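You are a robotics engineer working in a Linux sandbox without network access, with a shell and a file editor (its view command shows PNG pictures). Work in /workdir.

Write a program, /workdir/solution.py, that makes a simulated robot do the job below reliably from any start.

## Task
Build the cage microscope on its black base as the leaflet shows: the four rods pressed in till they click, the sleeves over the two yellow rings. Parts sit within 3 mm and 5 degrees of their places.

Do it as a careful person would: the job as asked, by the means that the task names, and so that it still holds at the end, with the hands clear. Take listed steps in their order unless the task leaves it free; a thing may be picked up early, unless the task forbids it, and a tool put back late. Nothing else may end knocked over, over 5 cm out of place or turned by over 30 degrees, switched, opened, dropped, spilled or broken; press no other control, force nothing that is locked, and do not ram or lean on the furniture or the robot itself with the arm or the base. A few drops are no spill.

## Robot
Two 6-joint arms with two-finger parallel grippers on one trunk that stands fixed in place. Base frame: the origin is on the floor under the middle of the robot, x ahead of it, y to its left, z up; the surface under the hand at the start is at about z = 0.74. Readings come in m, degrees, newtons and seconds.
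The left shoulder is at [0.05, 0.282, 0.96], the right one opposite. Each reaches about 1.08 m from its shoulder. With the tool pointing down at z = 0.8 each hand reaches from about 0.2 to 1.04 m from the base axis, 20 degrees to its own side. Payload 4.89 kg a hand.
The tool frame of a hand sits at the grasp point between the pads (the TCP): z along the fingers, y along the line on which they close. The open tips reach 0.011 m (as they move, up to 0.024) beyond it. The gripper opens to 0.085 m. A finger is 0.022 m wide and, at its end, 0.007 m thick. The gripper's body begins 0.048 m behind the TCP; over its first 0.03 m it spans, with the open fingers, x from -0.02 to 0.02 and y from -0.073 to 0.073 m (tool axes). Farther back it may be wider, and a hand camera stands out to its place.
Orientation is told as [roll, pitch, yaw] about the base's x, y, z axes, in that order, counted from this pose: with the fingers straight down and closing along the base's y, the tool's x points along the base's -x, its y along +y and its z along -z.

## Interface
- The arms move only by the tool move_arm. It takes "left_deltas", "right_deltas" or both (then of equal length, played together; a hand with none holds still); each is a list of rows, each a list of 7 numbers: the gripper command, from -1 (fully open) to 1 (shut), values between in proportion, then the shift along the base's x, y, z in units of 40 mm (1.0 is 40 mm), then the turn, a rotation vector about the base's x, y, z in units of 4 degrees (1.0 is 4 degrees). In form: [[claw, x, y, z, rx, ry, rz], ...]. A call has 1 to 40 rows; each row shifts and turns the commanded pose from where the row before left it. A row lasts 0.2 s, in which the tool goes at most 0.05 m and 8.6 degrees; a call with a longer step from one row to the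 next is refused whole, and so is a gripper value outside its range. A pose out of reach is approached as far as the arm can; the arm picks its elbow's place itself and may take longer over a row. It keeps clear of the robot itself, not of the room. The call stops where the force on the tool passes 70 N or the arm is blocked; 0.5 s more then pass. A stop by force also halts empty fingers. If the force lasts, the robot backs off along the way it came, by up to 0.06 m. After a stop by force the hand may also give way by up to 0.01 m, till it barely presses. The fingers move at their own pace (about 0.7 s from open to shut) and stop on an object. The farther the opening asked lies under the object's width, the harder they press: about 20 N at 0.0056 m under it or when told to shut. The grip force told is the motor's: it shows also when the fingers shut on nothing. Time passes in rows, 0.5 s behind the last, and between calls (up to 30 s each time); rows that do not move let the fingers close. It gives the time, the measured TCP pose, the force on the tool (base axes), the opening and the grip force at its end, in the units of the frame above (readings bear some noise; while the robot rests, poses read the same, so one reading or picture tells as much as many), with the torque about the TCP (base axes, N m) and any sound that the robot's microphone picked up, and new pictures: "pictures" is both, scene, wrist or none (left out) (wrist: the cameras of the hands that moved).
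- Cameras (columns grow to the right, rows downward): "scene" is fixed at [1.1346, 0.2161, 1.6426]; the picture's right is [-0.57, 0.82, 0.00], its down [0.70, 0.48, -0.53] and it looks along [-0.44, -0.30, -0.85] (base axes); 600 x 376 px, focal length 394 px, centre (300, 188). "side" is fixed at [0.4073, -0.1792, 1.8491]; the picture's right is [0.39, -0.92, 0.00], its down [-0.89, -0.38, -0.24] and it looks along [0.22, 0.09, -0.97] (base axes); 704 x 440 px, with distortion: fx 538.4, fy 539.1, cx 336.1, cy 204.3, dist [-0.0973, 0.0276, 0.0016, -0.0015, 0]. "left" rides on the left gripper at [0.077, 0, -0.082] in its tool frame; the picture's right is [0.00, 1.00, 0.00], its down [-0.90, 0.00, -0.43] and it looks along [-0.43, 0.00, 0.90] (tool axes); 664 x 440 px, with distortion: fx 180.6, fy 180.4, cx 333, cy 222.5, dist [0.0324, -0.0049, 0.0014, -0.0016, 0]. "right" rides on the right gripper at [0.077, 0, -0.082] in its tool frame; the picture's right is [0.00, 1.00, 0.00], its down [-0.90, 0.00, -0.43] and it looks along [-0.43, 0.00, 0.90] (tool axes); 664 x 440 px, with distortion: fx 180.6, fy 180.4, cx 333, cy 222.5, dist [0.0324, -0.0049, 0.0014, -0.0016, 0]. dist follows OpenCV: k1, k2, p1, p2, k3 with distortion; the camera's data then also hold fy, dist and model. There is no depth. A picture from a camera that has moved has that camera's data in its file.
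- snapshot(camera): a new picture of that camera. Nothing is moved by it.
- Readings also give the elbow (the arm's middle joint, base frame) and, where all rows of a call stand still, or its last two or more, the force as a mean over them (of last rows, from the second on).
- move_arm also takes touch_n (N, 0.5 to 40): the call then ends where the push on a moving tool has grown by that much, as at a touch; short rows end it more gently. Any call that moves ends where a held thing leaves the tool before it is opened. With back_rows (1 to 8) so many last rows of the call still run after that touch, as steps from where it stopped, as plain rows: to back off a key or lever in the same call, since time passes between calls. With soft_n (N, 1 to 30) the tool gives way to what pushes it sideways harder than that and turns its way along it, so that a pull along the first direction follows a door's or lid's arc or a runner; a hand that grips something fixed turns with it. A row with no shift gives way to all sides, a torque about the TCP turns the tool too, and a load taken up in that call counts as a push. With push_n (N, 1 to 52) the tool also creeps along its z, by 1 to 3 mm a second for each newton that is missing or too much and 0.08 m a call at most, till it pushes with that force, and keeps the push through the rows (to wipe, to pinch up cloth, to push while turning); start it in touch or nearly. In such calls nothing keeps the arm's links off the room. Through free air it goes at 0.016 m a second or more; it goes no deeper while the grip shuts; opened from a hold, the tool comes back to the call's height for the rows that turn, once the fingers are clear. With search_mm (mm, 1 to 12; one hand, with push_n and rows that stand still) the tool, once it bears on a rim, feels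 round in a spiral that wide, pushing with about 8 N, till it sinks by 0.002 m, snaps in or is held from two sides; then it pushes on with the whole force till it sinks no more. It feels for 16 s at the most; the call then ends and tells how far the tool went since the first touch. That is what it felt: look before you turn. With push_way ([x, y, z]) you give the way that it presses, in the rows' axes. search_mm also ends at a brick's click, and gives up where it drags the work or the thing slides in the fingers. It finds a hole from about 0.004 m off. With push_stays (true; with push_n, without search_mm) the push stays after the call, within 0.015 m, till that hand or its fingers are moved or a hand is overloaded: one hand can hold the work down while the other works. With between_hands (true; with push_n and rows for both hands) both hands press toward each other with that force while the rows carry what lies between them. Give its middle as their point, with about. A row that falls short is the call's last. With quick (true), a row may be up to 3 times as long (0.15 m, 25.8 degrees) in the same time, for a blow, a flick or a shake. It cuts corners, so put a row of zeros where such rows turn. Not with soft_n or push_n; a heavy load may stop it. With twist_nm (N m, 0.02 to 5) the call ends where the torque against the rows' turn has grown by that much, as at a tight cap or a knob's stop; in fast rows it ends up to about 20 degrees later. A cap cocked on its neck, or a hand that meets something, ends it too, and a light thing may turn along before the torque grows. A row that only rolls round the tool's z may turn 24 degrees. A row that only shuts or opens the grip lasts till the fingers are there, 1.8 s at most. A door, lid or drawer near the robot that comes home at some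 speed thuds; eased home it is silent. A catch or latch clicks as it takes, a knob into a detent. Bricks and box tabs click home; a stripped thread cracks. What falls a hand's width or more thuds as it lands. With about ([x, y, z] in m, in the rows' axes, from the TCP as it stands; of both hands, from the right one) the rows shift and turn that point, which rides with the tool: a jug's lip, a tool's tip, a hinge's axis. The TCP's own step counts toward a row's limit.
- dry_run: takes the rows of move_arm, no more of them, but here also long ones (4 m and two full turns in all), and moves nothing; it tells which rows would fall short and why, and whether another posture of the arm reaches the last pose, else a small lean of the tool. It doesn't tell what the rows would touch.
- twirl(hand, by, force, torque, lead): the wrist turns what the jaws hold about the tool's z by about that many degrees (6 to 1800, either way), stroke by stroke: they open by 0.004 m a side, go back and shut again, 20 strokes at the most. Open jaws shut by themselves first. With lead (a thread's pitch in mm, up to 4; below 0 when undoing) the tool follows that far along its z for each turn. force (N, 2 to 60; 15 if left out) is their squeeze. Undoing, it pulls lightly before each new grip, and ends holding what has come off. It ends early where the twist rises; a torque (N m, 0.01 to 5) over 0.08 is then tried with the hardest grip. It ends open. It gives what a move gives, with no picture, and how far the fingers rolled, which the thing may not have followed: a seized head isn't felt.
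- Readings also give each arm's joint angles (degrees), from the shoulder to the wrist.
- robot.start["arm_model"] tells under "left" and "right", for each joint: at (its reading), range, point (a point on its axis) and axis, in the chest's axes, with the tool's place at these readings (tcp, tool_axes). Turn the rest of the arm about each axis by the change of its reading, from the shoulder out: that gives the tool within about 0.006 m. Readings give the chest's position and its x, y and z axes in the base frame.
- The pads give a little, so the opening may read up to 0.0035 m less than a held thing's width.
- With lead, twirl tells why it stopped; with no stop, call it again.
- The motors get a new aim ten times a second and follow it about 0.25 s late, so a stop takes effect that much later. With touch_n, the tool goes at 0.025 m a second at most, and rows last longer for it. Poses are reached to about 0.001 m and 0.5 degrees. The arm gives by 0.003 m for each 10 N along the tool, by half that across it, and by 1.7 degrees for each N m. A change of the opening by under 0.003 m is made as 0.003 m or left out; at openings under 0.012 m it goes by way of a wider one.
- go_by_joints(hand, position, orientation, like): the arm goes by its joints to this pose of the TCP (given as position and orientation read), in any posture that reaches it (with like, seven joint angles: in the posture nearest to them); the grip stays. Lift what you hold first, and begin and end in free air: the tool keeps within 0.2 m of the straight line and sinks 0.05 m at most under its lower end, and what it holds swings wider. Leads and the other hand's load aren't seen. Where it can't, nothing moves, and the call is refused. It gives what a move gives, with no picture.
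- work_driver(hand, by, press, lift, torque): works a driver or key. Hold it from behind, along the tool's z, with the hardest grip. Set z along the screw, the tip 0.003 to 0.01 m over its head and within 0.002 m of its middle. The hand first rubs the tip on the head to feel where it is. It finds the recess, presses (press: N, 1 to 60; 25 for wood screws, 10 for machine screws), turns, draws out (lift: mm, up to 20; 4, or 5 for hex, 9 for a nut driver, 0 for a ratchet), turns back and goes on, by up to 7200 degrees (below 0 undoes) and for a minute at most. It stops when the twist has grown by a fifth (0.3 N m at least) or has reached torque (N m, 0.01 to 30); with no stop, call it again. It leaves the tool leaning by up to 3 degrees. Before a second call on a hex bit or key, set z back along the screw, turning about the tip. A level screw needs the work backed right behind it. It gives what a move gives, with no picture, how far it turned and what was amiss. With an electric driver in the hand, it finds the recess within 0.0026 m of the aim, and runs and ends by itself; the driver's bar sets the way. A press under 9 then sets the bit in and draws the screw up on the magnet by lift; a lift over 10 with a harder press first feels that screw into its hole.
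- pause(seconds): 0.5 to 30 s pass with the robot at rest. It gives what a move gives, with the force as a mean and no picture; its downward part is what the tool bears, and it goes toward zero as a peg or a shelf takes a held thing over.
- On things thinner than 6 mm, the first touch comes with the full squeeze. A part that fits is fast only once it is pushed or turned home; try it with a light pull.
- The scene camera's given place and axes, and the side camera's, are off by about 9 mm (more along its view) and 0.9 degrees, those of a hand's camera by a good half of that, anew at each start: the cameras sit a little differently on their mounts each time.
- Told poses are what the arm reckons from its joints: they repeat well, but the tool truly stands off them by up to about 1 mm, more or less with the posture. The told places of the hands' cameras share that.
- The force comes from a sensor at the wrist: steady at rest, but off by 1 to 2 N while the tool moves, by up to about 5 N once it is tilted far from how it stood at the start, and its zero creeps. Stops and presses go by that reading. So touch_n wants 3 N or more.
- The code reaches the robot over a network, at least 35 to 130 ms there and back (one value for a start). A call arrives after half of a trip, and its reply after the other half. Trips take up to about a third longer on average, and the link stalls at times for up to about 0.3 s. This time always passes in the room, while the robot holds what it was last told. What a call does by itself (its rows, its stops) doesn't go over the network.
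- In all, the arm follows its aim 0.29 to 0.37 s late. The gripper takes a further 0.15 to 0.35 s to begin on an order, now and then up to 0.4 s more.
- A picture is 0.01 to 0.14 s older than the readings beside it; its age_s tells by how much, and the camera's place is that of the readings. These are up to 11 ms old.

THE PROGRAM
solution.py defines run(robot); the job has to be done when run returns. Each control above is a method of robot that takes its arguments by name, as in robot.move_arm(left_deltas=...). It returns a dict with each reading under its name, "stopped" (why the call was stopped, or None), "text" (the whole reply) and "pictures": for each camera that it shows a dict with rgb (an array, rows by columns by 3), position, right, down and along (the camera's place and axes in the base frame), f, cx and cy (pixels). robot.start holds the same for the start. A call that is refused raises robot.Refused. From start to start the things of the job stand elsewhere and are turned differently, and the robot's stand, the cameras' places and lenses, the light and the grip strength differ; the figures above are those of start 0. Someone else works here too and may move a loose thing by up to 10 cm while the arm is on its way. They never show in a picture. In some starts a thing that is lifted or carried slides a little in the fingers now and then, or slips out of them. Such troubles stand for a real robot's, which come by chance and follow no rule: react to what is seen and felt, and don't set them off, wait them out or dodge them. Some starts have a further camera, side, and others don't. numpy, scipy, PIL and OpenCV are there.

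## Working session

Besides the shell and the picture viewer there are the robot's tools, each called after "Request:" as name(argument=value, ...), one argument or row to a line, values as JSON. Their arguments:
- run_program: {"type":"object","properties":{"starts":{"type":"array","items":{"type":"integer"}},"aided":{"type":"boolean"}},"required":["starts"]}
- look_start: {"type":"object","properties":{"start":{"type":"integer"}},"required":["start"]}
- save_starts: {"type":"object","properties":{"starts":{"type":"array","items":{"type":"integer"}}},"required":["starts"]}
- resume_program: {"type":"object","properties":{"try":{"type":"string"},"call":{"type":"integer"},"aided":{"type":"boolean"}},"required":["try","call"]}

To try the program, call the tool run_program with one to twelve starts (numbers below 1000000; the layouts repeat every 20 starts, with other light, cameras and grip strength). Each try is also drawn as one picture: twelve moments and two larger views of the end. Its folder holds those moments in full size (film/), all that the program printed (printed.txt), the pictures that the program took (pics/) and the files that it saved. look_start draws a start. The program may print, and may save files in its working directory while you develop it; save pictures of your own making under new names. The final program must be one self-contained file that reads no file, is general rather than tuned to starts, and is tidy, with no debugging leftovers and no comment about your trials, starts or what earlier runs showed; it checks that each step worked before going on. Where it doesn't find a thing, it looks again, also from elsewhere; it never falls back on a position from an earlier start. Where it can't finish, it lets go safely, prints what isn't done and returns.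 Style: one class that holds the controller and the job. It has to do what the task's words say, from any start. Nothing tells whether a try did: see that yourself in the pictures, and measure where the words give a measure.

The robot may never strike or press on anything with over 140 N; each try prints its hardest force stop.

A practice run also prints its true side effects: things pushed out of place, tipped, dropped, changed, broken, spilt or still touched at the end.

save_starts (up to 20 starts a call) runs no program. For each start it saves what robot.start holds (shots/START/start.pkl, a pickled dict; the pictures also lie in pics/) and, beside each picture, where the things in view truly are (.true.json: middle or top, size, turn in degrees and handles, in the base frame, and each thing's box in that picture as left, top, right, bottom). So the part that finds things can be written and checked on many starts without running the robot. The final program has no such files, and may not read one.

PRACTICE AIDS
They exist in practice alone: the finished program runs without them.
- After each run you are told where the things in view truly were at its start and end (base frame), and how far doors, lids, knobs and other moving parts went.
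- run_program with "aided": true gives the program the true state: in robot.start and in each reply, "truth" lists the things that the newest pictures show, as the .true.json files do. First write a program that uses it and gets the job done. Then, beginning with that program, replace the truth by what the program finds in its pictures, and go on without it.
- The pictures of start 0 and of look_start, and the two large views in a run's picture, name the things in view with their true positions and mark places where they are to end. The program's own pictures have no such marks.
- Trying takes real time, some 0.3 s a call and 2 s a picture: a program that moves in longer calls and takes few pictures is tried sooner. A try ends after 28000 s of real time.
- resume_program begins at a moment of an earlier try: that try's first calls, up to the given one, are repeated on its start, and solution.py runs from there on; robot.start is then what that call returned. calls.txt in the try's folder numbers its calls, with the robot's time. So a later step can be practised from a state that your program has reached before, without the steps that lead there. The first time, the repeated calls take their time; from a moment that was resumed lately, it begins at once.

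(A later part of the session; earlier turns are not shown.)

Request:
run_program(
  starts=[77,78,79,80,81,82,83,84,85,86,87,88],
  aided=true,
)

```text
start 77: the program ran to its end; ended at 969 s after 448 calls; force stops 0; side effects: none; picture: runs/041_start77/film.png
truly, at the start (base frame, m): lamp puck middle [0.628, -0.144, 0.753], turned 62.0 degrees; opal diffuser middle [0.622, -0.082, 0.745], turned 106.0 degrees; short cage sleeve middle [0.683, 0.062, 0.752], turned 25.0 degrees; short cage sleeve middle [0.847, -0.045, 0.752], turned 95.0 degrees; green cage plate middle [0.644, 0.192, 0.745], turned 147.0 degrees; short cage sleeve middle [0.624, 0.261, 0.752], turned -89.0 degrees; short cage sleeve middle [0.668, -0.014, 0.752], turned -156.0 degrees; red cage plate middle [0.803, 0.172, 0.745], turned -80.0 degrees; long cage sleeve middle [0.789, 0.378, 0.757], turned -178.0 degrees; long cage sleeve middle [0.584, 0.0, 0.757], turned -169.0 degrees; blue cage plate middle [0.831, 0.088, 0.745], turned 27.0 degrees; specimen cell middle [0.782, -0.364, 0.747], turned -139.0 degrees; cage objective middle [0.604, -0.244, 0.756], turned 30.0 degrees; draw tube middle [0.656, -0.222, 0.767], turned -99.0 degrees; cage eyepiece middle [0.693, -0.127, 0.76], turned -141.0 degrees; eyepiece cover middle [0.817, -0.134, 0.746], turned -9.0 degrees
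truly, at the end (base frame, m): lamp puck middle [0.765, -0.02, 0.758], turned 61.0 degrees; opal diffuser middle [0.764, -0.02, 0.768], turned 106.0 degrees; short cage sleeve middle [0.745, 0.0, 0.772], turned -13.0 degrees; short cage sleeve middle [0.785, -0.04, 0.807], turned 108.0 degrees; green cage plate middle [0.765, -0.02, 0.79], turned 180.0 degrees; short cage sleeve middle [0.745, 0.0, 0.807], turned -133.0 degrees; short cage sleeve middle [0.785, -0.041, 0.772], turned 168.0 degrees; red cage plate middle [0.765, -0.02, 0.825], turned 0.0 degrees; long cage sleeve middle [0.745, 0.0, 0.847], turned 138.0 degrees; long cage sleeve middle [0.785, -0.04, 0.847], turned 146.0 degrees; blue cage plate middle [0.765, -0.02, 0.87], turned 90.0 degrees; specimen cell middle [0.765, -0.02, 0.796], turned -142.0 degrees; cage objective middle [0.765, -0.02, 0.825], turned 30.0 degrees; draw tube middle [0.765, -0.02, 0.888], turned -100.0 degrees; cage eyepiece middle [0.765, -0.02, 0.917], turned -141.0 degrees; eyepiece cover middle [0.765, -0.02, 0.934], turned -9.0 degrees
[304 s12] Setback: the fingers missed the red plate.
The microscope is built.
cpu 34

start 78: the program ran to its end; ended at 883 s after 433 calls; force stops 0; side effects: none; picture: runs/041_start78/film.png
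truly, at the start (base frame, m): lamp puck middle [0.515, -0.313, 0.753], turned 61.0 degrees; opal diffuser middle [0.502, -0.004, 0.745], turned -142.0 degrees; short cage sleeve middle [0.721, 0.014, 0.752], turned 83.0 degrees; short cage sleeve middle [0.709, -0.09, 0.752], turned -45.0 degrees; green cage plate middle [0.626, 0.14, 0.745], turned 67.0 degrees; short cage sleeve middle [0.468, 0.049, 0.752], turned -22.0 degrees; short cage sleeve middle [0.647, -0.154, 0.752], turned 166.0 degrees; red cage plate middle [0.715, 0.111, 0.745], turned 173.0 degrees; long cage sleeve middle [0.444, 0.269, 0.757], turned 113.0 degrees; long cage sleeve middle [0.549, -0.055, 0.757], turned 158.0 degrees; blue cage plate middle [0.72, 0.216, 0.745], turned -147.0 degrees; specimen cell middle [0.448, -0.252, 0.747], turned 2.0 degrees; cage objective middle [0.441, -0.096, 0.756], turned 61.0 degrees; draw tube middle [0.526, -0.116, 0.767], turned 40.0 degrees; cage eyepiece middle [0.53, -0.21, 0.76], turned -132.0 degrees; eyepiece cover middle [0.681, -0.202, 0.746], turned -110.0 degrees
truly, at the end (base frame, m): lamp puck middle [0.615, -0.02, 0.758], turned 61.0 degrees; opal diffuser middle [0.616, -0.02, 0.768], turned -142.0 degrees; short cage sleeve middle [0.635, -0.041, 0.773], turned 83.0 degrees; short cage sleeve middle [0.595, 0.0, 0.772], turned -102.0 degrees; green cage plate middle [0.615, -0.02, 0.79], turned 90.0 degrees; short cage sleeve middle [0.595, 0.0, 0.807], turned -66.0 degrees; short cage sleeve middle [0.635, -0.04, 0.807], turned 124.0 degrees; red cage plate middle [0.615, -0.02, 0.825], turned 180.0 degrees; long cage sleeve middle [0.595, 0.0, 0.847], turned 68.0 degrees; long cage sleeve middle [0.635, -0.04, 0.847],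 turned 128.0 degrees; blue cage plate middle [0.615, -0.02, 0.87], turned 180.0 degrees; specimen cell middle [0.615, -0.02, 0.796], turned 7.0 degrees; cage objective middle [0.615, -0.02, 0.825], turned 58.0 degrees; draw tube middle [0.615, -0.02, 0.888], turned 39.0 degrees; cage eyepiece middle [0.615, -0.02, 0.917], turned -132.0 degrees; eyepiece cover middle [0.615, -0.02, 0.934], turned -110.0 degrees
[228 s9] Setback: the fingers missed the cell.
The microscope is built.
cpu 32

start 79: the program ran to its end; ended at 990 s after 466 calls; force stops 0; side effects: none; picture: runs/041_start79/film.png
truly, at the start (base frame, m): lamp puck middle [0.555, -0.251, 0.753], turned -56.0 degrees; opal diffuser middle [0.519, -0.315, 0.745], turned -37.0 degrees; short cage sleeve middle [0.528, -0.001, 0.752], turned 39.0 degrees; short cage sleeve middle [0.675, 0.316, 0.752], turned -64.0 degrees; green cage plate middle [0.698, 0.067, 0.745], turned -166.0 degrees; short cage sleeve middle [0.742, -0.206, 0.752], turned -155.0 degrees; short cage sleeve middle [0.487, 0.126, 0.752], turned 10.0 degrees; red cage plate middle [0.762, 0.287, 0.745], turned -11.0 degrees; long cage sleeve middle [0.635, 0.273, 0.757], turned 97.0 degrees; long cage sleeve middle [0.679, 0.275, 0.757], turned 18.0 degrees; blue cage plate middle [0.562, 0.143, 0.745], turned 168.0 degrees; specimen cell middle [0.529, 0.047, 0.747], turned -62.0 degrees; cage objective middle [0.518, -0.071, 0.756], turned 128.0 degrees; draw tube middle [0.579, -0.091, 0.767], turned -49.0 degrees; cage eyepiece middle [0.753, -0.285, 0.76], turned 102.0 degrees; eyepiece cover middle [0.711, -0.431, 0.746], turned -120.0 degrees
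truly, at the end (base frame, m): lamp puck middle [0.665, -0.071, 0.758], turned -56.0 degrees; opal diffuser middle [0.666, -0.071, 0.768], turned -37.0 degrees; short cage sleeve middle [0.685, -0.091, 0.772], turned -11.0 degrees; short cage sleeve middle [0.645, -0.05, 0.807], turned -105.0 degrees; green cage plate middle [0.665, -0.07, 0.79], turned 180.0 degrees; short cage sleeve middle [0.645, -0.05, 0.773], turned 165.0 degrees; short cage sleeve middle [0.685, -0.09, 0.807], turned -34.0 degrees; red cage plate middle [0.665, -0.071, 0.825], turned 0.0 degrees; long cage sleeve middle [0.685, -0.091, 0.847], turned -33.0 degrees; long cage sleeve middle [0.645, -0.051, 0.847], turned -102.0 degrees; blue cage plate middle [0.665, -0.071, 0.87], turned 180.0 degrees; specimen cell middle [0.665, -0.07, 0.796], turned -55.0 degrees; cage objective middle [0.664, -0.071, 0.825], turned 128.0 degrees; draw tube middle [0.665, -0.07, 0.888], turned -49.0 degrees; cage eyepiece middle [0.665, -0.07, 0.917], turned 101.0 degrees; eyepiece cover middle [0.665, -0.07, 0.934], turned -121.0 degrees
[296 s12] Setback: stopped in row 8 (left hand): the held thing left the tool; the commanded pose is now the measured on
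[352 s14] Setback: stopped in row 3 (left hand): the held thing left the tool; the commanded pose is now the measured on
The microscope is built.
cpu 31

start 80: the program ran to its end; ended at 1062 s after 459 calls; force stops 0; side effects: none; picture: runs/041_start80/film.png
truly, at the start (base frame, m): lamp puck middle [0.804, -0.368, 0.753], turned 24.0 degrees; opal diffuser middle [0.731, -0.004, 0.745], turned 6.0 degrees; short cage sleeve middle [0.841, -0.233, 0.752], turned 119.0 degrees; short cage sleeve middle [0.644, 0.25, 0.752], turned -80.0 degrees; green cage plate middle [0.822, 0.097, 0.745], turned -43.0 degrees; short cage sleeve middle [0.846, -0.2, 0.752], turned 170.0 degrees; short cage sleeve middle [0.884, -0.021, 0.752], turned 52.0 degrees; red cage plate middle [0.659, 0.079, 0.745], turned 147.0 degrees; long cage sleeve middle [0.68, 0.233, 0.757], turned 70.0 degrees; long cage sleeve middle [0.582, -0.152, 0.757], turned 22.0 degrees; blue cage plate middle [0.845, 0.252, 0.745], turned -26.0 degrees; specimen cell middle [0.659, -0.469, 0.747], turned 109.0 degrees; cage objective middle [0.564, -0.095, 0.756], turned -129.0 degrees; draw tube middle [0.715, -0.478, 0.755], turned 174.0 degrees; cage eyepiece middle [0.658, -0.194, 0.76], turned 101.0 degrees; eyepiece cover middle [0.835, -0.025, 0.746], turned -154.0 degrees
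truly, at the end (base frame, m): lamp puck middle [0.765, -0.12, 0.758], turned 24.0 degrees; opal diffuser middle [0.765, -0.12, 0.768], turned -59.0 degrees; short cage sleeve middle [0.745, -0.1, 0.772], turned 89.0 degrees; short cage sleeve middle [0.745, -0.1, 0.807], turned -124.0 degrees; green cage plate middle [0.765, -0.121, 0.79], turned 0.0 degrees; short cage sleeve middle [0.785, -0.14, 0.772], turned 63.0 degrees; short cage sleeve middle [0.785, -0.14, 0.807], turned 10.0 degrees; red cage plate middle [0.765, -0.121, 0.825], turned 180.0 degrees; long cage sleeve middle [0.745, -0.1, 0.847], turned 24.0 degrees; long cage sleeve middle [0.785, -0.14, 0.847], turned -23.0 degrees; blue cage plate middle [0.765, -0.121, 0.87], turned -90.0 degrees; specimen cell middle [0.765, -0.121, 0.796], turned 108.0 degrees; cage objective middle [0.765, -0.12, 0.825], turned -129.0 degrees; draw tube middle [0.765, -0.121, 0.888], turned 91.0 degrees; cage eyepiece middle [0.764, -0.121, 0.917], turned 101.0 degrees; eyepiece cover middle [0.765, -0.121, 0.934], turned -94.0 degrees
[83 s1] Setback: the fingers missed the diffuser.
The microscope is built.
cpu 61

start 81: the program ran to its end; ended at 893 s after 435 calls; force stops 0; side effects: none; picture: runs/041_start81/film.png
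truly, at the start (base frame, m): lamp puck middle [0.575, -0.411, 0.753], turned 133.0 degrees; opal diffuser middle [0.5, -0.347, 0.745], turned 0.0 degrees; short cage sleeve middle [0.622, -0.01, 0.752], turned 104.0 degrees; short cage sleeve middle [0.543, 0.078, 0.752], turned -165.0 degrees; green cage plate middle [0.519, -0.073, 0.745], turned -176.0 degrees; short cage sleeve middle [0.57, -0.238, 0.752], turned 150.0 degrees; short cage sleeve middle [0.572, 0.22, 0.752], turned 129.0 degrees; red cage plate middle [0.685, 0.218, 0.745], turned -86.0 degrees; long cage sleeve middle [0.614, -0.087, 0.757], turned 116.0 degrees; long cage sleeve middle [0.603, 0.072, 0.757], turned -122.0 degrees; blue cage plate middle [0.684, 0.048, 0.745], turned 32.0 degrees; specimen cell middle [0.531, -0.285, 0.747], turned 135.0 degrees; cage objective middle [0.676, -0.053, 0.756], turned -145.0 degrees; draw tube middle [0.57, -0.153, 0.767], turned -30.0 degrees; cage eyepiece middle [0.492, -0.139, 0.76], turned -85.0 degrees; eyepiece cover middle [0.66, -0.542, 0.746], turned -30.0 degrees
truly, at the end (base frame, m): lamp puck middle [0.665, -0.17, 0.758], turned 132.0 degrees; opal diffuser middle [0.665, -0.17, 0.768], turned 0.0 degrees; short cage sleeve middle [0.645, -0.15, 0.772], turned 55.0 degrees; short cage sleeve middle [0.685, -0.19, 0.807], turned 146.0 degrees; green cage plate middle [0.665, -0.17, 0.79], turned -89.0 degrees; short cage sleeve middle [0.685, -0.19, 0.772], turned 97.0 degrees; short cage sleeve middle [0.645, -0.15, 0.807], turned 79.0 degrees; red cage plate middle [0.665, -0.171, 0.825], turned -90.0 degrees; long cage sleeve middle [0.685, -0.19, 0.847], turned 11.0 degrees; long cage sleeve middle [0.645, -0.15, 0.847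], turned -169.0 degrees; blue cage plate middle [0.665, -0.171, 0.87], turned 0.0 degrees; specimen cell middle [0.665, -0.17, 0.796], turned 135.0 degrees; cage objective middle [0.665, -0.171, 0.825], turned -146.0 degrees; draw tube middle [0.664, -0.171, 0.888], turned -31.0 degrees; cage eyepiece middle [0.665, -0.171, 0.917], turned -85.0 degrees; eyepiece cover middle [0.665, -0.171, 0.934], turned -30.0 degrees
[255 s10] Setback: the short sleeve sticks above its seat.
The microscope is built.
cpu 29

start 82: the program ran to its end; ended at 930 s after 446 calls; force stops 0; side effects: none; picture: runs/041_start82/film.png
truly, at the start (base frame, m): lamp puck middle [0.714, -0.186, 0.753], turned 134.0 degrees; opal diffuser middle [0.44, -0.162, 0.745], turned -155.0 degrees; short cage sleeve middle [0.485, 0.113, 0.752], turned -161.0 degrees; short cage sleeve middle [0.594, 0.079, 0.752], turned 70.0 degrees; green cage plate middle [0.489, -0.236, 0.745], turned -105.0 degrees; short cage sleeve middle [0.649, 0.213, 0.752], turned -82.0 degrees; short cage sleeve middle [0.54, -0.076, 0.752], turned -30.0 degrees; red cage plate middle [0.604, -0.001, 0.745], turned 128.0 degrees; long cage sleeve middle [0.548, 0.062, 0.757], turned -80.0 degrees; long cage sleeve middle [0.637, -0.077, 0.757], turned -153.0 degrees; blue cage plate middle [0.474, 0.033, 0.745], turned 77.0 degrees; specimen cell middle [0.497, -0.389, 0.747], turned -39.0 degrees; cage objective middle [0.522, -0.304, 0.756], turned 78.0 degrees; draw tube middle [0.68, -0.284, 0.767], turned -77.0 degrees; cage eyepiece middle [0.711, -0.391, 0.76], turned 30.0 degrees; eyepiece cover middle [0.469, -0.081, 0.746], turned 37.0 degrees
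truly, at the end (base frame, m): lamp puck middle [0.615, -0.17, 0.758], turned 133.0 degrees; opal diffuser middle [0.616, -0.17, 0.768], turned -155.0 degrees; short cage sleeve middle [0.595, -0.15, 0.807], turned 153.0 degrees; short cage sleeve middle [0.595, -0.15, 0.772], turned 35.0 degrees; green cage plate middle [0.615, -0.17, 0.79], turned -90.0 degrees; short cage sleeve middle [0.635, -0.19, 0.807], turned -122.0 degrees; short cage sleeve middle [0.635, -0.19, 0.772], turned -78.0 degrees; red cage plate middle [0.615, -0.17, 0.825], turned 90.0 degrees; long cage sleeve middle [0.595, -0.15, 0.847], turned -125.0 degrees; long cage sleeve middle [0.635, -0.19, 0.847], turned -123.0 degrees; blue cage plate middle [0.615, -0.17, 0.87], turned 90.0 degrees; specimen cell middle [0.615, -0.171, 0.796], turned -32.0 degrees; cage objective middle [0.615, -0.171, 0.825], turned 78.0 degrees; draw tube middle [0.615, -0.17, 0.888], turned -78.0 degrees; cage eyepiece middle [0.615, -0.17, 0.917], turned 30.0 degrees; eyepiece cover middle [0.615, -0.17, 0.934], turned 37.0 degrees
[261 s10] Setback: the fingers missed the short sleeve.
The microscope is built.
cpu 27

start 83: the program ran to its end; ended at 935 s after 437 calls; force stops 0; side effects: none; picture: runs/041_start83/film.png
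truly, at the start (base frame, m): lamp puck middle [0.658, -0.32, 0.753], turned 80.0 degrees; opal diffuser middle [0.68, -0.247, 0.745], turned -77.0 degrees; short cage sleeve middle [0.531, -0.062, 0.752], turned -87.0 degrees; short cage sleeve middle [0.531, -0.24, 0.752], turned -15.0 degrees; green cage plate middle [0.584, 0.063, 0.745], turned -81.0 degrees; short cage sleeve middle [0.432, 0.193, 0.752], turned -81.0 degrees; short cage sleeve middle [0.501, 0.007, 0.752], turned 104.0 degrees; red cage plate middle [0.66, 0.282, 0.745], turned -20.0 degrees; long cage sleeve middle [0.526, -0.105, 0.757], turned -66.0 degrees; long cage sleeve middle [0.726, 0.111, 0.757], turned 42.0 degrees; blue cage plate middle [0.689, 0.004, 0.745], turned -72.0 degrees; specimen cell middle [0.706, -0.431, 0.747], turned 46.0 degrees; cage objective middle [0.481, -0.044, 0.756], turned 110.0 degrees; draw tube middle [0.644, -0.421, 0.767], turned 31.0 degrees; cage eyepiece middle [0.465, -0.343, 0.76], turned 128.0 degrees; eyepiece cover middle [0.51, -0.167, 0.746], turned -135.0 degrees
truly, at the end (base frame, m): lamp puck middle [0.615, -0.12, 0.758], turned 80.0 degrees; opal diffuser middle [0.615, -0.119, 0.768], turned -77.0 degrees; short cage sleeve middle [0.635, -0.141, 0.772], turned -125.0 degrees; short cage sleeve middle [0.595, -0.101, 0.772], turned -46.0 degrees; green cage plate middle [0.615, -0.121, 0.79], turned -90.0 degrees; short cage sleeve middle [0.595, -0.1, 0.807], turned -124.0 degrees; short cage sleeve middle [0.635, -0.14, 0.807], turned 60.0 degrees; red cage plate middle [0.615, -0.121, 0.825], turned 0.0 degrees; long cage sleeve middle [0.635, -0.141, 0.847], turned -112.0 degrees; long cage sleeve middle [0.595, -0.1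, 0.847], turned -4.0 degrees; blue cage plate middle [0.615, -0.12, 0.87], turned -90.0 degrees; specimen cell middle [0.615, -0.12, 0.796], turned 46.0 degrees; cage objective middle [0.615, -0.121, 0.825], turned 110.0 degrees; draw tube middle [0.615, -0.12, 0.888], turned 31.0 degrees; cage eyepiece middle [0.615, -0.121, 0.917], turned 127.0 degrees; eyepiece cover middle [0.615, -0.12, 0.934], turned -135.0 degrees
[183 s6] Setback: the fingers missed the short sleeve.
The microscope is built.
cpu 36

start 84: the program ran to its end; ended at 983 s after 467 calls; force stops 0; side effects: none; picture: runs/041_start84/film.png
truly, at the start (base frame, m): lamp puck middle [0.572, 0.055, 0.753], turned 62.0 degrees; opal diffuser middle [0.571, -0.357, 0.745], turned 42.0 degrees; short cage sleeve middle [0.81, 0.201, 0.752], turned 173.0 degrees; short cage sleeve middle [0.628, -0.294, 0.752], turned -168.0 degrees; green cage plate middle [0.59, 0.372, 0.745], turned -64.0 degrees; short cage sleeve middle [0.766, 0.213, 0.752], turned 88.0 degrees; short cage sleeve middle [0.725, 0.169, 0.752], turned -56.0 degrees; red cage plate middle [0.576, -0.021, 0.745], turned -8.0 degrees; long cage sleeve middle [0.622, 0.09, 0.757], turned 123.0 degrees; long cage sleeve middle [0.797, 0.029, 0.757], turned -32.0 degrees; blue cage plate middle [0.797, 0.381, 0.745], turned 147.0 degrees; specimen cell middle [0.624, 0.039, 0.747], turned 5.0 degrees; cage objective middle [0.798, -0.043, 0.756], turned 128.0 degrees; draw tube middle [0.627, -0.087, 0.767], turned 169.0 degrees; cage eyepiece middle [0.749, -0.143, 0.76], turned -174.0 degrees; eyepiece cover middle [0.773, -0.292, 0.746], turned 131.0 degrees
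truly, at the end (base frame, m): lamp puck middle [0.715, -0.02, 0.758], turned 61.0 degrees; opal diffuser middle [0.715, -0.02, 0.768], turned 42.0 degrees; short cage sleeve middle [0.695, -0.001, 0.773], turned 117.0 degrees; short cage sleeve middle [0.695, 0.0, 0.807], turned 146.0 degrees; green cage plate middle [0.715, -0.02, 0.79], turned -90.0 degrees; short cage sleeve middle [0.735, -0.04, 0.807], turned 42.0 degrees; short cage sleeve middle [0.735, -0.041, 0.772], turned -102.0 degrees; red cage plate middle [0.715, -0.02, 0.825], turned 0.0 degrees; long cage sleeve middle [0.695, 0.0, 0.847], turned 78.0 degrees; long cage sleeve middle [0.735, -0.04, 0.847], turned -47.0 degrees; blue cage plate middle [0.715, -0.021, 0.87], turned 180.0 degrees; specimen cell middle [0.715, -0.02, 0.796], turned 7.0 degrees; cage objective middle [0.716, -0.02, 0.825], turned 9.0 degrees; draw tube middle [0.715, -0.02, 0.888], turned 169.0 degrees; cage eyepiece middle [0.715, -0.02, 0.917], turned -173.0 degrees; eyepiece cover middle [0.715, -0.02, 0.934], turned 131.0 degrees
[185 s6] Setback: the short sleeve sticks above its seat.
[367 s15] Setback: the long sleeve sticks above its seat.
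The microscope is built.
cpu 34

start 85: the program ran to its end; ended at 931 s after 428 calls; force stops 0; side effects: none; picture: runs/041_start85/film.png
truly, at the start (base frame, m): lamp puck middle [0.698, -0.24, 0.753], turned 121.0 degrees; opal diffuser middle [0.701, -0.184, 0.745], turned -146.0 degrees; short cage sleeve middle [0.505, -0.056, 0.752], turned -62.0 degrees; short cage sleeve middle [0.503, -0.322, 0.752], turned 128.0 degrees; green cage plate middle [0.459, 0.018, 0.745], turned 83.0 degrees; short cage sleeve middle [0.48, 0.093, 0.752], turned -35.0 degrees; short cage sleeve middle [0.734, 0.162, 0.752], turned 43.0 degrees; red cage plate middle [0.607, 0.063, 0.745], turned 161.0 degrees; long cage sleeve middle [0.649, -0.005, 0.757], turned -148.0 degrees; long cage sleeve middle [0.531, 0.019, 0.757], turned -28.0 degrees; blue cage plate middle [0.694, 0.063, 0.745], turned 0.0 degrees; specimen cell middle [0.573, -0.005, 0.747], turned 17.0 degrees; cage objective middle [0.443, -0.235, 0.756], turned 58.0 degrees; draw tube middle [0.471, -0.125, 0.767], turned -137.0 degrees; cage eyepiece middle [0.495, -0.211, 0.76], turned 8.0 degrees; eyepiece cover middle [0.642, -0.487, 0.746], turned -82.0 degrees
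truly, at the end (base frame, m): opal diffuser middle [0.616, -0.12, 0.768], turned -146.0 degrees; short cage sleeve middle [0.635, -0.14, 0.772], turned -95.0 degrees; short cage sleeve middle [0.595, -0.1, 0.773], turned 71.0 degrees; green cage plate middle [0.615, -0.12, 0.79], turned 90.0 degrees; short cage sleeve middle [0.635, -0.14, 0.807], turned -80.0 degrees; short cage sleeve middle [0.595, -0.1, 0.807], turned -3.0 degrees; red cage plate middle [0.615, -0.12, 0.825], turned 180.0 degrees; long cage sleeve middle [0.635, -0.14, 0.847], turned 167.0 degrees; long cage sleeve middle [0.595, -0.1, 0.847], turned -73.0 degrees; blue cage plate middle [0.615, -0.12, 0.87], turned 0.0 degrees; specimen cell middle [0.615, -0.12, 0.796], turned 9.0 degrees; cage objective middle [0.615, -0.12, 0.825], turned 58.0 degrees; draw tube middle [0.615, -0.121, 0.888], turned -137.0 degrees; cage eyepiece middle [0.615, -0.12, 0.917], turned 8.0 degrees; eyepiece cover middle [0.615, -0.12, 0.934], turned -82.0 degrees; cage rod middle [0.635, -0.14, 0.813], turned -135.0 degrees
The microscope is built.
cpu 23

start 86: the program ran to its end; ended at 1029 s after 472 calls; force stops 0; side effects: none; picture: runs/041_start86/film.png
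truly, at the start (base frame, m): lamp puck middle [0.856, -0.083, 0.753], turned 87.0 degrees; opal diffuser middle [0.746, -0.526, 0.745], turned -91.0 degrees; short cage sleeve middle [0.638, -0.192, 0.752], turned -124.0 degrees; short cage sleeve middle [0.783, -0.275, 0.752], turned 161.0 degrees; green cage plate middle [0.816, 0.035, 0.745], turned -49.0 degrees; short cage sleeve middle [0.825, 0.179, 0.752], turned 27.0 degrees; short cage sleeve middle [0.611, 0.039, 0.752], turned -147.0 degrees; red cage plate middle [0.73, 0.223, 0.745], turned 156.0 degrees; long cage sleeve middle [0.89, 0.039, 0.757], turned -138.0 degrees; long cage sleeve middle [0.676, -0.145, 0.757], turned -37.0 degrees; blue cage plate middle [0.625, 0.228, 0.745], turned -157.0 degrees; specimen cell middle [0.653, -0.363, 0.747], turned -83.0 degrees; cage objective middle [0.854, -0.512, 0.756], turned 66.0 degrees; draw tube middle [0.86, -0.348, 0.767], turned 90.0 degrees; cage eyepiece middle [0.678, -0.304, 0.76], turned -46.0 degrees; eyepiece cover middle [0.628, -0.467, 0.746], turned -166.0 degrees
truly, at the end (base frame, m): lamp puck middle [0.765, -0.17, 0.758], turned 88.0 degrees; opal diffuser middle [0.765, -0.17, 0.768], turned -91.0 degrees; short cage sleeve middle [0.745, -0.15, 0.773], turned -169.0 degrees; short cage sleeve middle [0.785, -0.19, 0.772], turned 75.0 degrees; green cage plate middle [0.765, -0.17, 0.79], turned -90.0 degrees; short cage sleeve middle [0.745, -0.15, 0.807], turned -79.0 degrees; short cage sleeve middle [0.785, -0.19, 0.807], turned 169.0 degrees; red cage plate middle [0.765, -0.17, 0.825], turned 180.0 degrees; long cage sleeve middle [0.745, -0.15, 0.847], turned 176.0 degrees; long cage sleeve middle [0.785, -0.19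, 0.847], turned -82.0 degrees; blue cage plate middle [0.765, -0.17, 0.87], turned -180.0 degrees; specimen cell middle [0.765, -0.17, 0.796], turned -80.0 degrees; cage objective middle [0.765, -0.17, 0.825], turned 66.0 degrees; draw tube middle [0.765, -0.17, 0.888], turned 91.0 degrees; cage eyepiece middle [0.765, -0.17, 0.917], turned -46.0 degrees; eyepiece cover middle [0.765, -0.171, 0.934], turned -166.0 degrees
The microscope is built.
cpu 25

start 87: the program ran to its end; ended at 1071 s after 476 calls; force stops 0; side effects: none; picture: runs/041_start87/film.png
truly, at the start (base frame, m): lamp puck middle [0.648, -0.325, 0.753], turned -141.0 degrees; opal diffuser middle [0.856, -0.379, 0.745], turned 139.0 degrees; short cage sleeve middle [0.597, 0.071, 0.752], turned 152.0 degrees; short cage sleeve middle [0.728, -0.05, 0.752], turned -97.0 degrees; green cage plate middle [0.668, -0.003, 0.745], turned 100.0 degrees; short cage sleeve middle [0.771, 0.23, 0.752], turned 72.0 degrees; short cage sleeve middle [0.831, 0.171, 0.752], turned -119.0 degrees; red cage plate middle [0.854, 0.238, 0.745], turned -72.0 degrees; long cage sleeve middle [0.582, -0.028, 0.757], turned 123.0 degrees; long cage sleeve middle [0.708, 0.177, 0.757], turned -43.0 degrees; blue cage plate middle [0.845, 0.044, 0.745], turned -14.0 degrees; specimen cell middle [0.676, -0.232, 0.747], turned 41.0 degrees; cage objective middle [0.589, -0.287, 0.756], turned -171.0 degrees; draw tube middle [0.859, -0.268, 0.767], turned -46.0 degrees; cage eyepiece middle [0.822, -0.479, 0.76], turned 86.0 degrees; eyepiece cover middle [0.784, -0.38, 0.746], turned -111.0 degrees
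truly, at the end (base frame, m): lamp puck middle [0.765, -0.17, 0.758], turned -142.0 degrees; opal diffuser middle [0.765, -0.17, 0.768], turned 139.0 degrees; short cage sleeve middle [0.745, -0.15, 0.772], turned 95.0 degrees; short cage sleeve middle [0.785, -0.19, 0.772], turned -146.0 degrees; green cage plate middle [0.765, -0.17, 0.79], turned 90.0 degrees; short cage sleeve middle [0.745, -0.15, 0.807], turned 33.0 degrees; short cage sleeve middle [0.785, -0.19, 0.807], turned 123.0 degrees; red cage plate middle [0.765, -0.17, 0.825], turned -90.0 degrees; long cage sleeve middle [0.785, -0.19, 0.847], turned 78.0 degrees; long cage sleeve middle [0.745, -0.15, 0.847], turned -164.0 degrees; blue cage plate middle [0.765, -0.17, 0.87], turned 0.0 degrees; specimen cell middle [0.765, -0.171, 0.796], turned 38.0 degrees; cage objective middle [0.765, -0.17, 0.825], turned -171.0 degrees; draw tube middle [0.765, -0.17, 0.888], turned -46.0 degrees; eyepiece cover middle [0.765, -0.17, 0.934], turned -111.0 degrees; cage rod middle [0.785, -0.19, 0.813], turned -135.0 degrees
The microscope is built.
cpu 24

start 88: the program ran to its end; ended at 1053 s after 484 calls; force stops 0; side effects: none; picture: runs/041_start88/film.png
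truly, at the start (base frame, m): lamp puck middle [0.752, -0.258, 0.753], turned 56.0 degrees; opal diffuser middle [0.644, -0.369, 0.745], turned -128.0 degrees; short cage sleeve middle [0.547, 0.047, 0.752], turned 152.0 degrees; short cage sleeve middle [0.616, -0.016, 0.752], turned -175.0 degrees; green cage plate middle [0.802, 0.099, 0.745], turned -14.0 degrees; short cage sleeve middle [0.615, -0.085, 0.752], turned 154.0 degrees; short cage sleeve middle [0.824, 0.248, 0.752], turned 29.0 degrees; red cage plate middle [0.603, 0.169, 0.745], turned 112.0 degrees; long cage sleeve middle [0.813, 0.325, 0.757], turned -175.0 degrees; long cage sleeve middle [0.652, -0.062, 0.757], turned 177.0 degrees; blue cage plate middle [0.744, 0.418, 0.745], turned -5.0 degrees; specimen cell middle [0.566, -0.089, 0.747], turned 54.0 degrees; cage objective middle [0.601, -0.157, 0.756], turned -86.0 degrees; draw tube middle [0.595, 0.069, 0.767], turned 90.0 degrees; cage eyepiece middle [0.538, -0.162, 0.76], turned -172.0 degrees; eyepiece cover middle [0.674, 0.081, 0.746], turned 107.0 degrees
truly, at the end (base frame, m): lamp puck middle [0.714, -0.02, 0.758], turned 56.0 degrees; opal diffuser middle [0.715, -0.02, 0.768], turned -127.0 degrees; short cage sleeve middle [0.735, -0.041, 0.807], turned 106.0 degrees; short cage sleeve middle [0.735, -0.041, 0.772], turned 150.0 degrees; green cage plate middle [0.715, -0.02, 0.79], turned -1.0 degrees; short cage sleeve middle [0.695, 0.0, 0.772], turned 101.0 degrees; short cage sleeve middle [0.695, 0.0, 0.807], turned -13.0 degrees; red cage plate middle [0.715, -0.021, 0.825], turned 90.0 degrees; long cage sleeve middle [0.695, -0.001, 0.847], turned 140.0 degrees; long cage sleeve middle [0.735, -0.04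, 0.847], turned 133.0 degrees; blue cage plate middle [0.715, -0.021, 0.87], turned 0.0 degrees; specimen cell middle [0.715, -0.02, 0.796], turned 57.0 degrees; cage objective middle [0.715, -0.02, 0.825], turned 106.0 degrees; draw tube middle [0.715, -0.021, 0.888], turned 90.0 degrees; cage eyepiece middle [0.715, -0.021, 0.917], turned -173.0 degrees; eyepiece cover middle [0.714, -0.021, 0.934], turned 168.0 degrees
[305 s13] Setback: the objective is not where it was.
The microscope is built.
cpu 44
```

```bash
cd /workdir && for s in 81 84; do grep -B4 -A7 "Setback: the .* sticks" runs/041_start$s/dbg.txt | grep -v stock | cut -c1-170; echo; done
```

```text
[250 t526 l] picked  short sleeve [542.7  77.9 752.5   0.    0.    0. ] [0. 0. 0.] [ 0.   0.  34.7] 14.0
[254 t536 l]   in after 0 [0.2 0. ] [ 0.   0.  34.7]
[255 t537 l]   down True 78.8 [ 0.2 -0.2 -1.4]
[255 t537 l] at lower_into the short sleeve sticks above its seat [ 684.6 -190.7  912.3  -45.     0.     0. ] True
[255 s10] Setback: the short sleeve sticks above its seat.
[274 t574 l] inspect short sleeve [523.7 -70.9 752.5   0.    0.    0. ] s0.83 e0 -> short sleeve [524.  -70.5 752.5   0.    0.    0. ] s0.89 e63
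[274 t574 l] did set_down [523.7 -70.9 817.   80.    0.    0. ] short sleeve [524.  -70.5 752.5   0.    0.    0. ] s0.89 e63
[274 t574 l] did recover [523.7 -70.9 817.   80.    0.    0. ] short sleeve [524.  -70.5 752.5   0.    0.    0. ] s0.89 e63
[281 t588 l] picked  short sleeve [524.1 -70.5 752.5   0.    0.    0. ] [0. 0. 0.] [ 0.2  0.  34.6] 13.6
[285 t597 l]   in after 0 [0.  0.5] [ 0.2  0.  34.6]
[287 t605 l]   down False 0.8 [ 0.2 -0.3 -0.8]

[180 t382 l] picked  short sleeve [724.7 168.4 752.5   0.    0.    0. ] [0. 0. 0.] [ 0.3 -0.  34.2] 13.6
[184 t391 l]   in after 0 [ 0.3 -0.3] [ 0.3 -0.  34.2]
[185 t392 l]   down True 79.0 [-0.5 -0.4  0.1]
[185 t392 l] at lower_into the short sleeve sticks above its seat [735.  -40.8 912.5 -45.1   0.    0. ] True
[185 s6] Setback: the short sleeve sticks above its seat.
[204 t431 l] inspect short sleeve [725.1 139.2 752.5   0.    0.    0. ] s0.90 e0 -> short sleeve [725.5 139.4 752.5   0.    0.    0. ] s0.83 e65
[204 t431 l] did set_down [725.1 139.2 817.   80.    0.    0. ] short sleeve [725.5 139.4 752.5   0.    0.    0. ] s0.83 e65
[204 t431 l] did recover [725.1 139.2 817.   80.    0.    0. ] short sleeve [725.5 139.4 752.5   0.    0.    0. ] s0.83 e65
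[211 t446 l] picked  short sleeve [725.5 139.  752.5   0.    0.    0. ] [0. 0. 0.] [-0.5  0.  34.6] 13.6
[217 t460 l]   in after 2 [-0.4  0.3] [-0.5  0.  34.6]
[219 t469 l]   down False 0.4 [-0.5  0.3 -0.2]
--
[361 t765 l] picked  long sleeve [621.6  90.2 757.5   0.    0.    0. ] [0. 0. 0.] [ 0.6  0.  44.8] 13.6
[365 t773 l]   in after 0 [-0.2  0.4] [ 0.6  0.  44.8]
[367 t779 l]   down True 6.5 [-0.6  0.4 -1.2]
[367 t779 l] at lower_into the long sleeve sticks above its seat [695.4  -0.9 879.3 -45.1   0.    0. ] True
[367 s15] Setback: the long sleeve sticks above its seat.
[386 t814 l] inspect long sleeve [575.1  -1.1 757.5   0.    0.    0. ] s0.80 e0 -> long sleeve [575.5  -0.9 757.5   0.    0.    0. ] s0.66 e61
[386 t814 l] did set_down [575.1  -1.1 817.5  80.    0.    0. ] long sleeve [575.5  -0.9 757.5   0.    0.    0. ] s0.66 e61
[386 t814 l] did recover [575.1  -1.1 817.5  80.    0.    0. ] long sleeve [575.5  -0.9 757.5   0.    0.    0. ] s0.66 e61
[393 t829 l] picked  long sleeve [575.2  -1.  757.5   0.    0.    0. ] [0. 0. 0.] [-0.5 -0.  44.9] 13.6
[399 t842 l]   in after 2 [-0.1  0.4] [-0.5 -0.  44.9]
[401 t848 l]   down False 2.0 [-1.8  0.   3.4]
```

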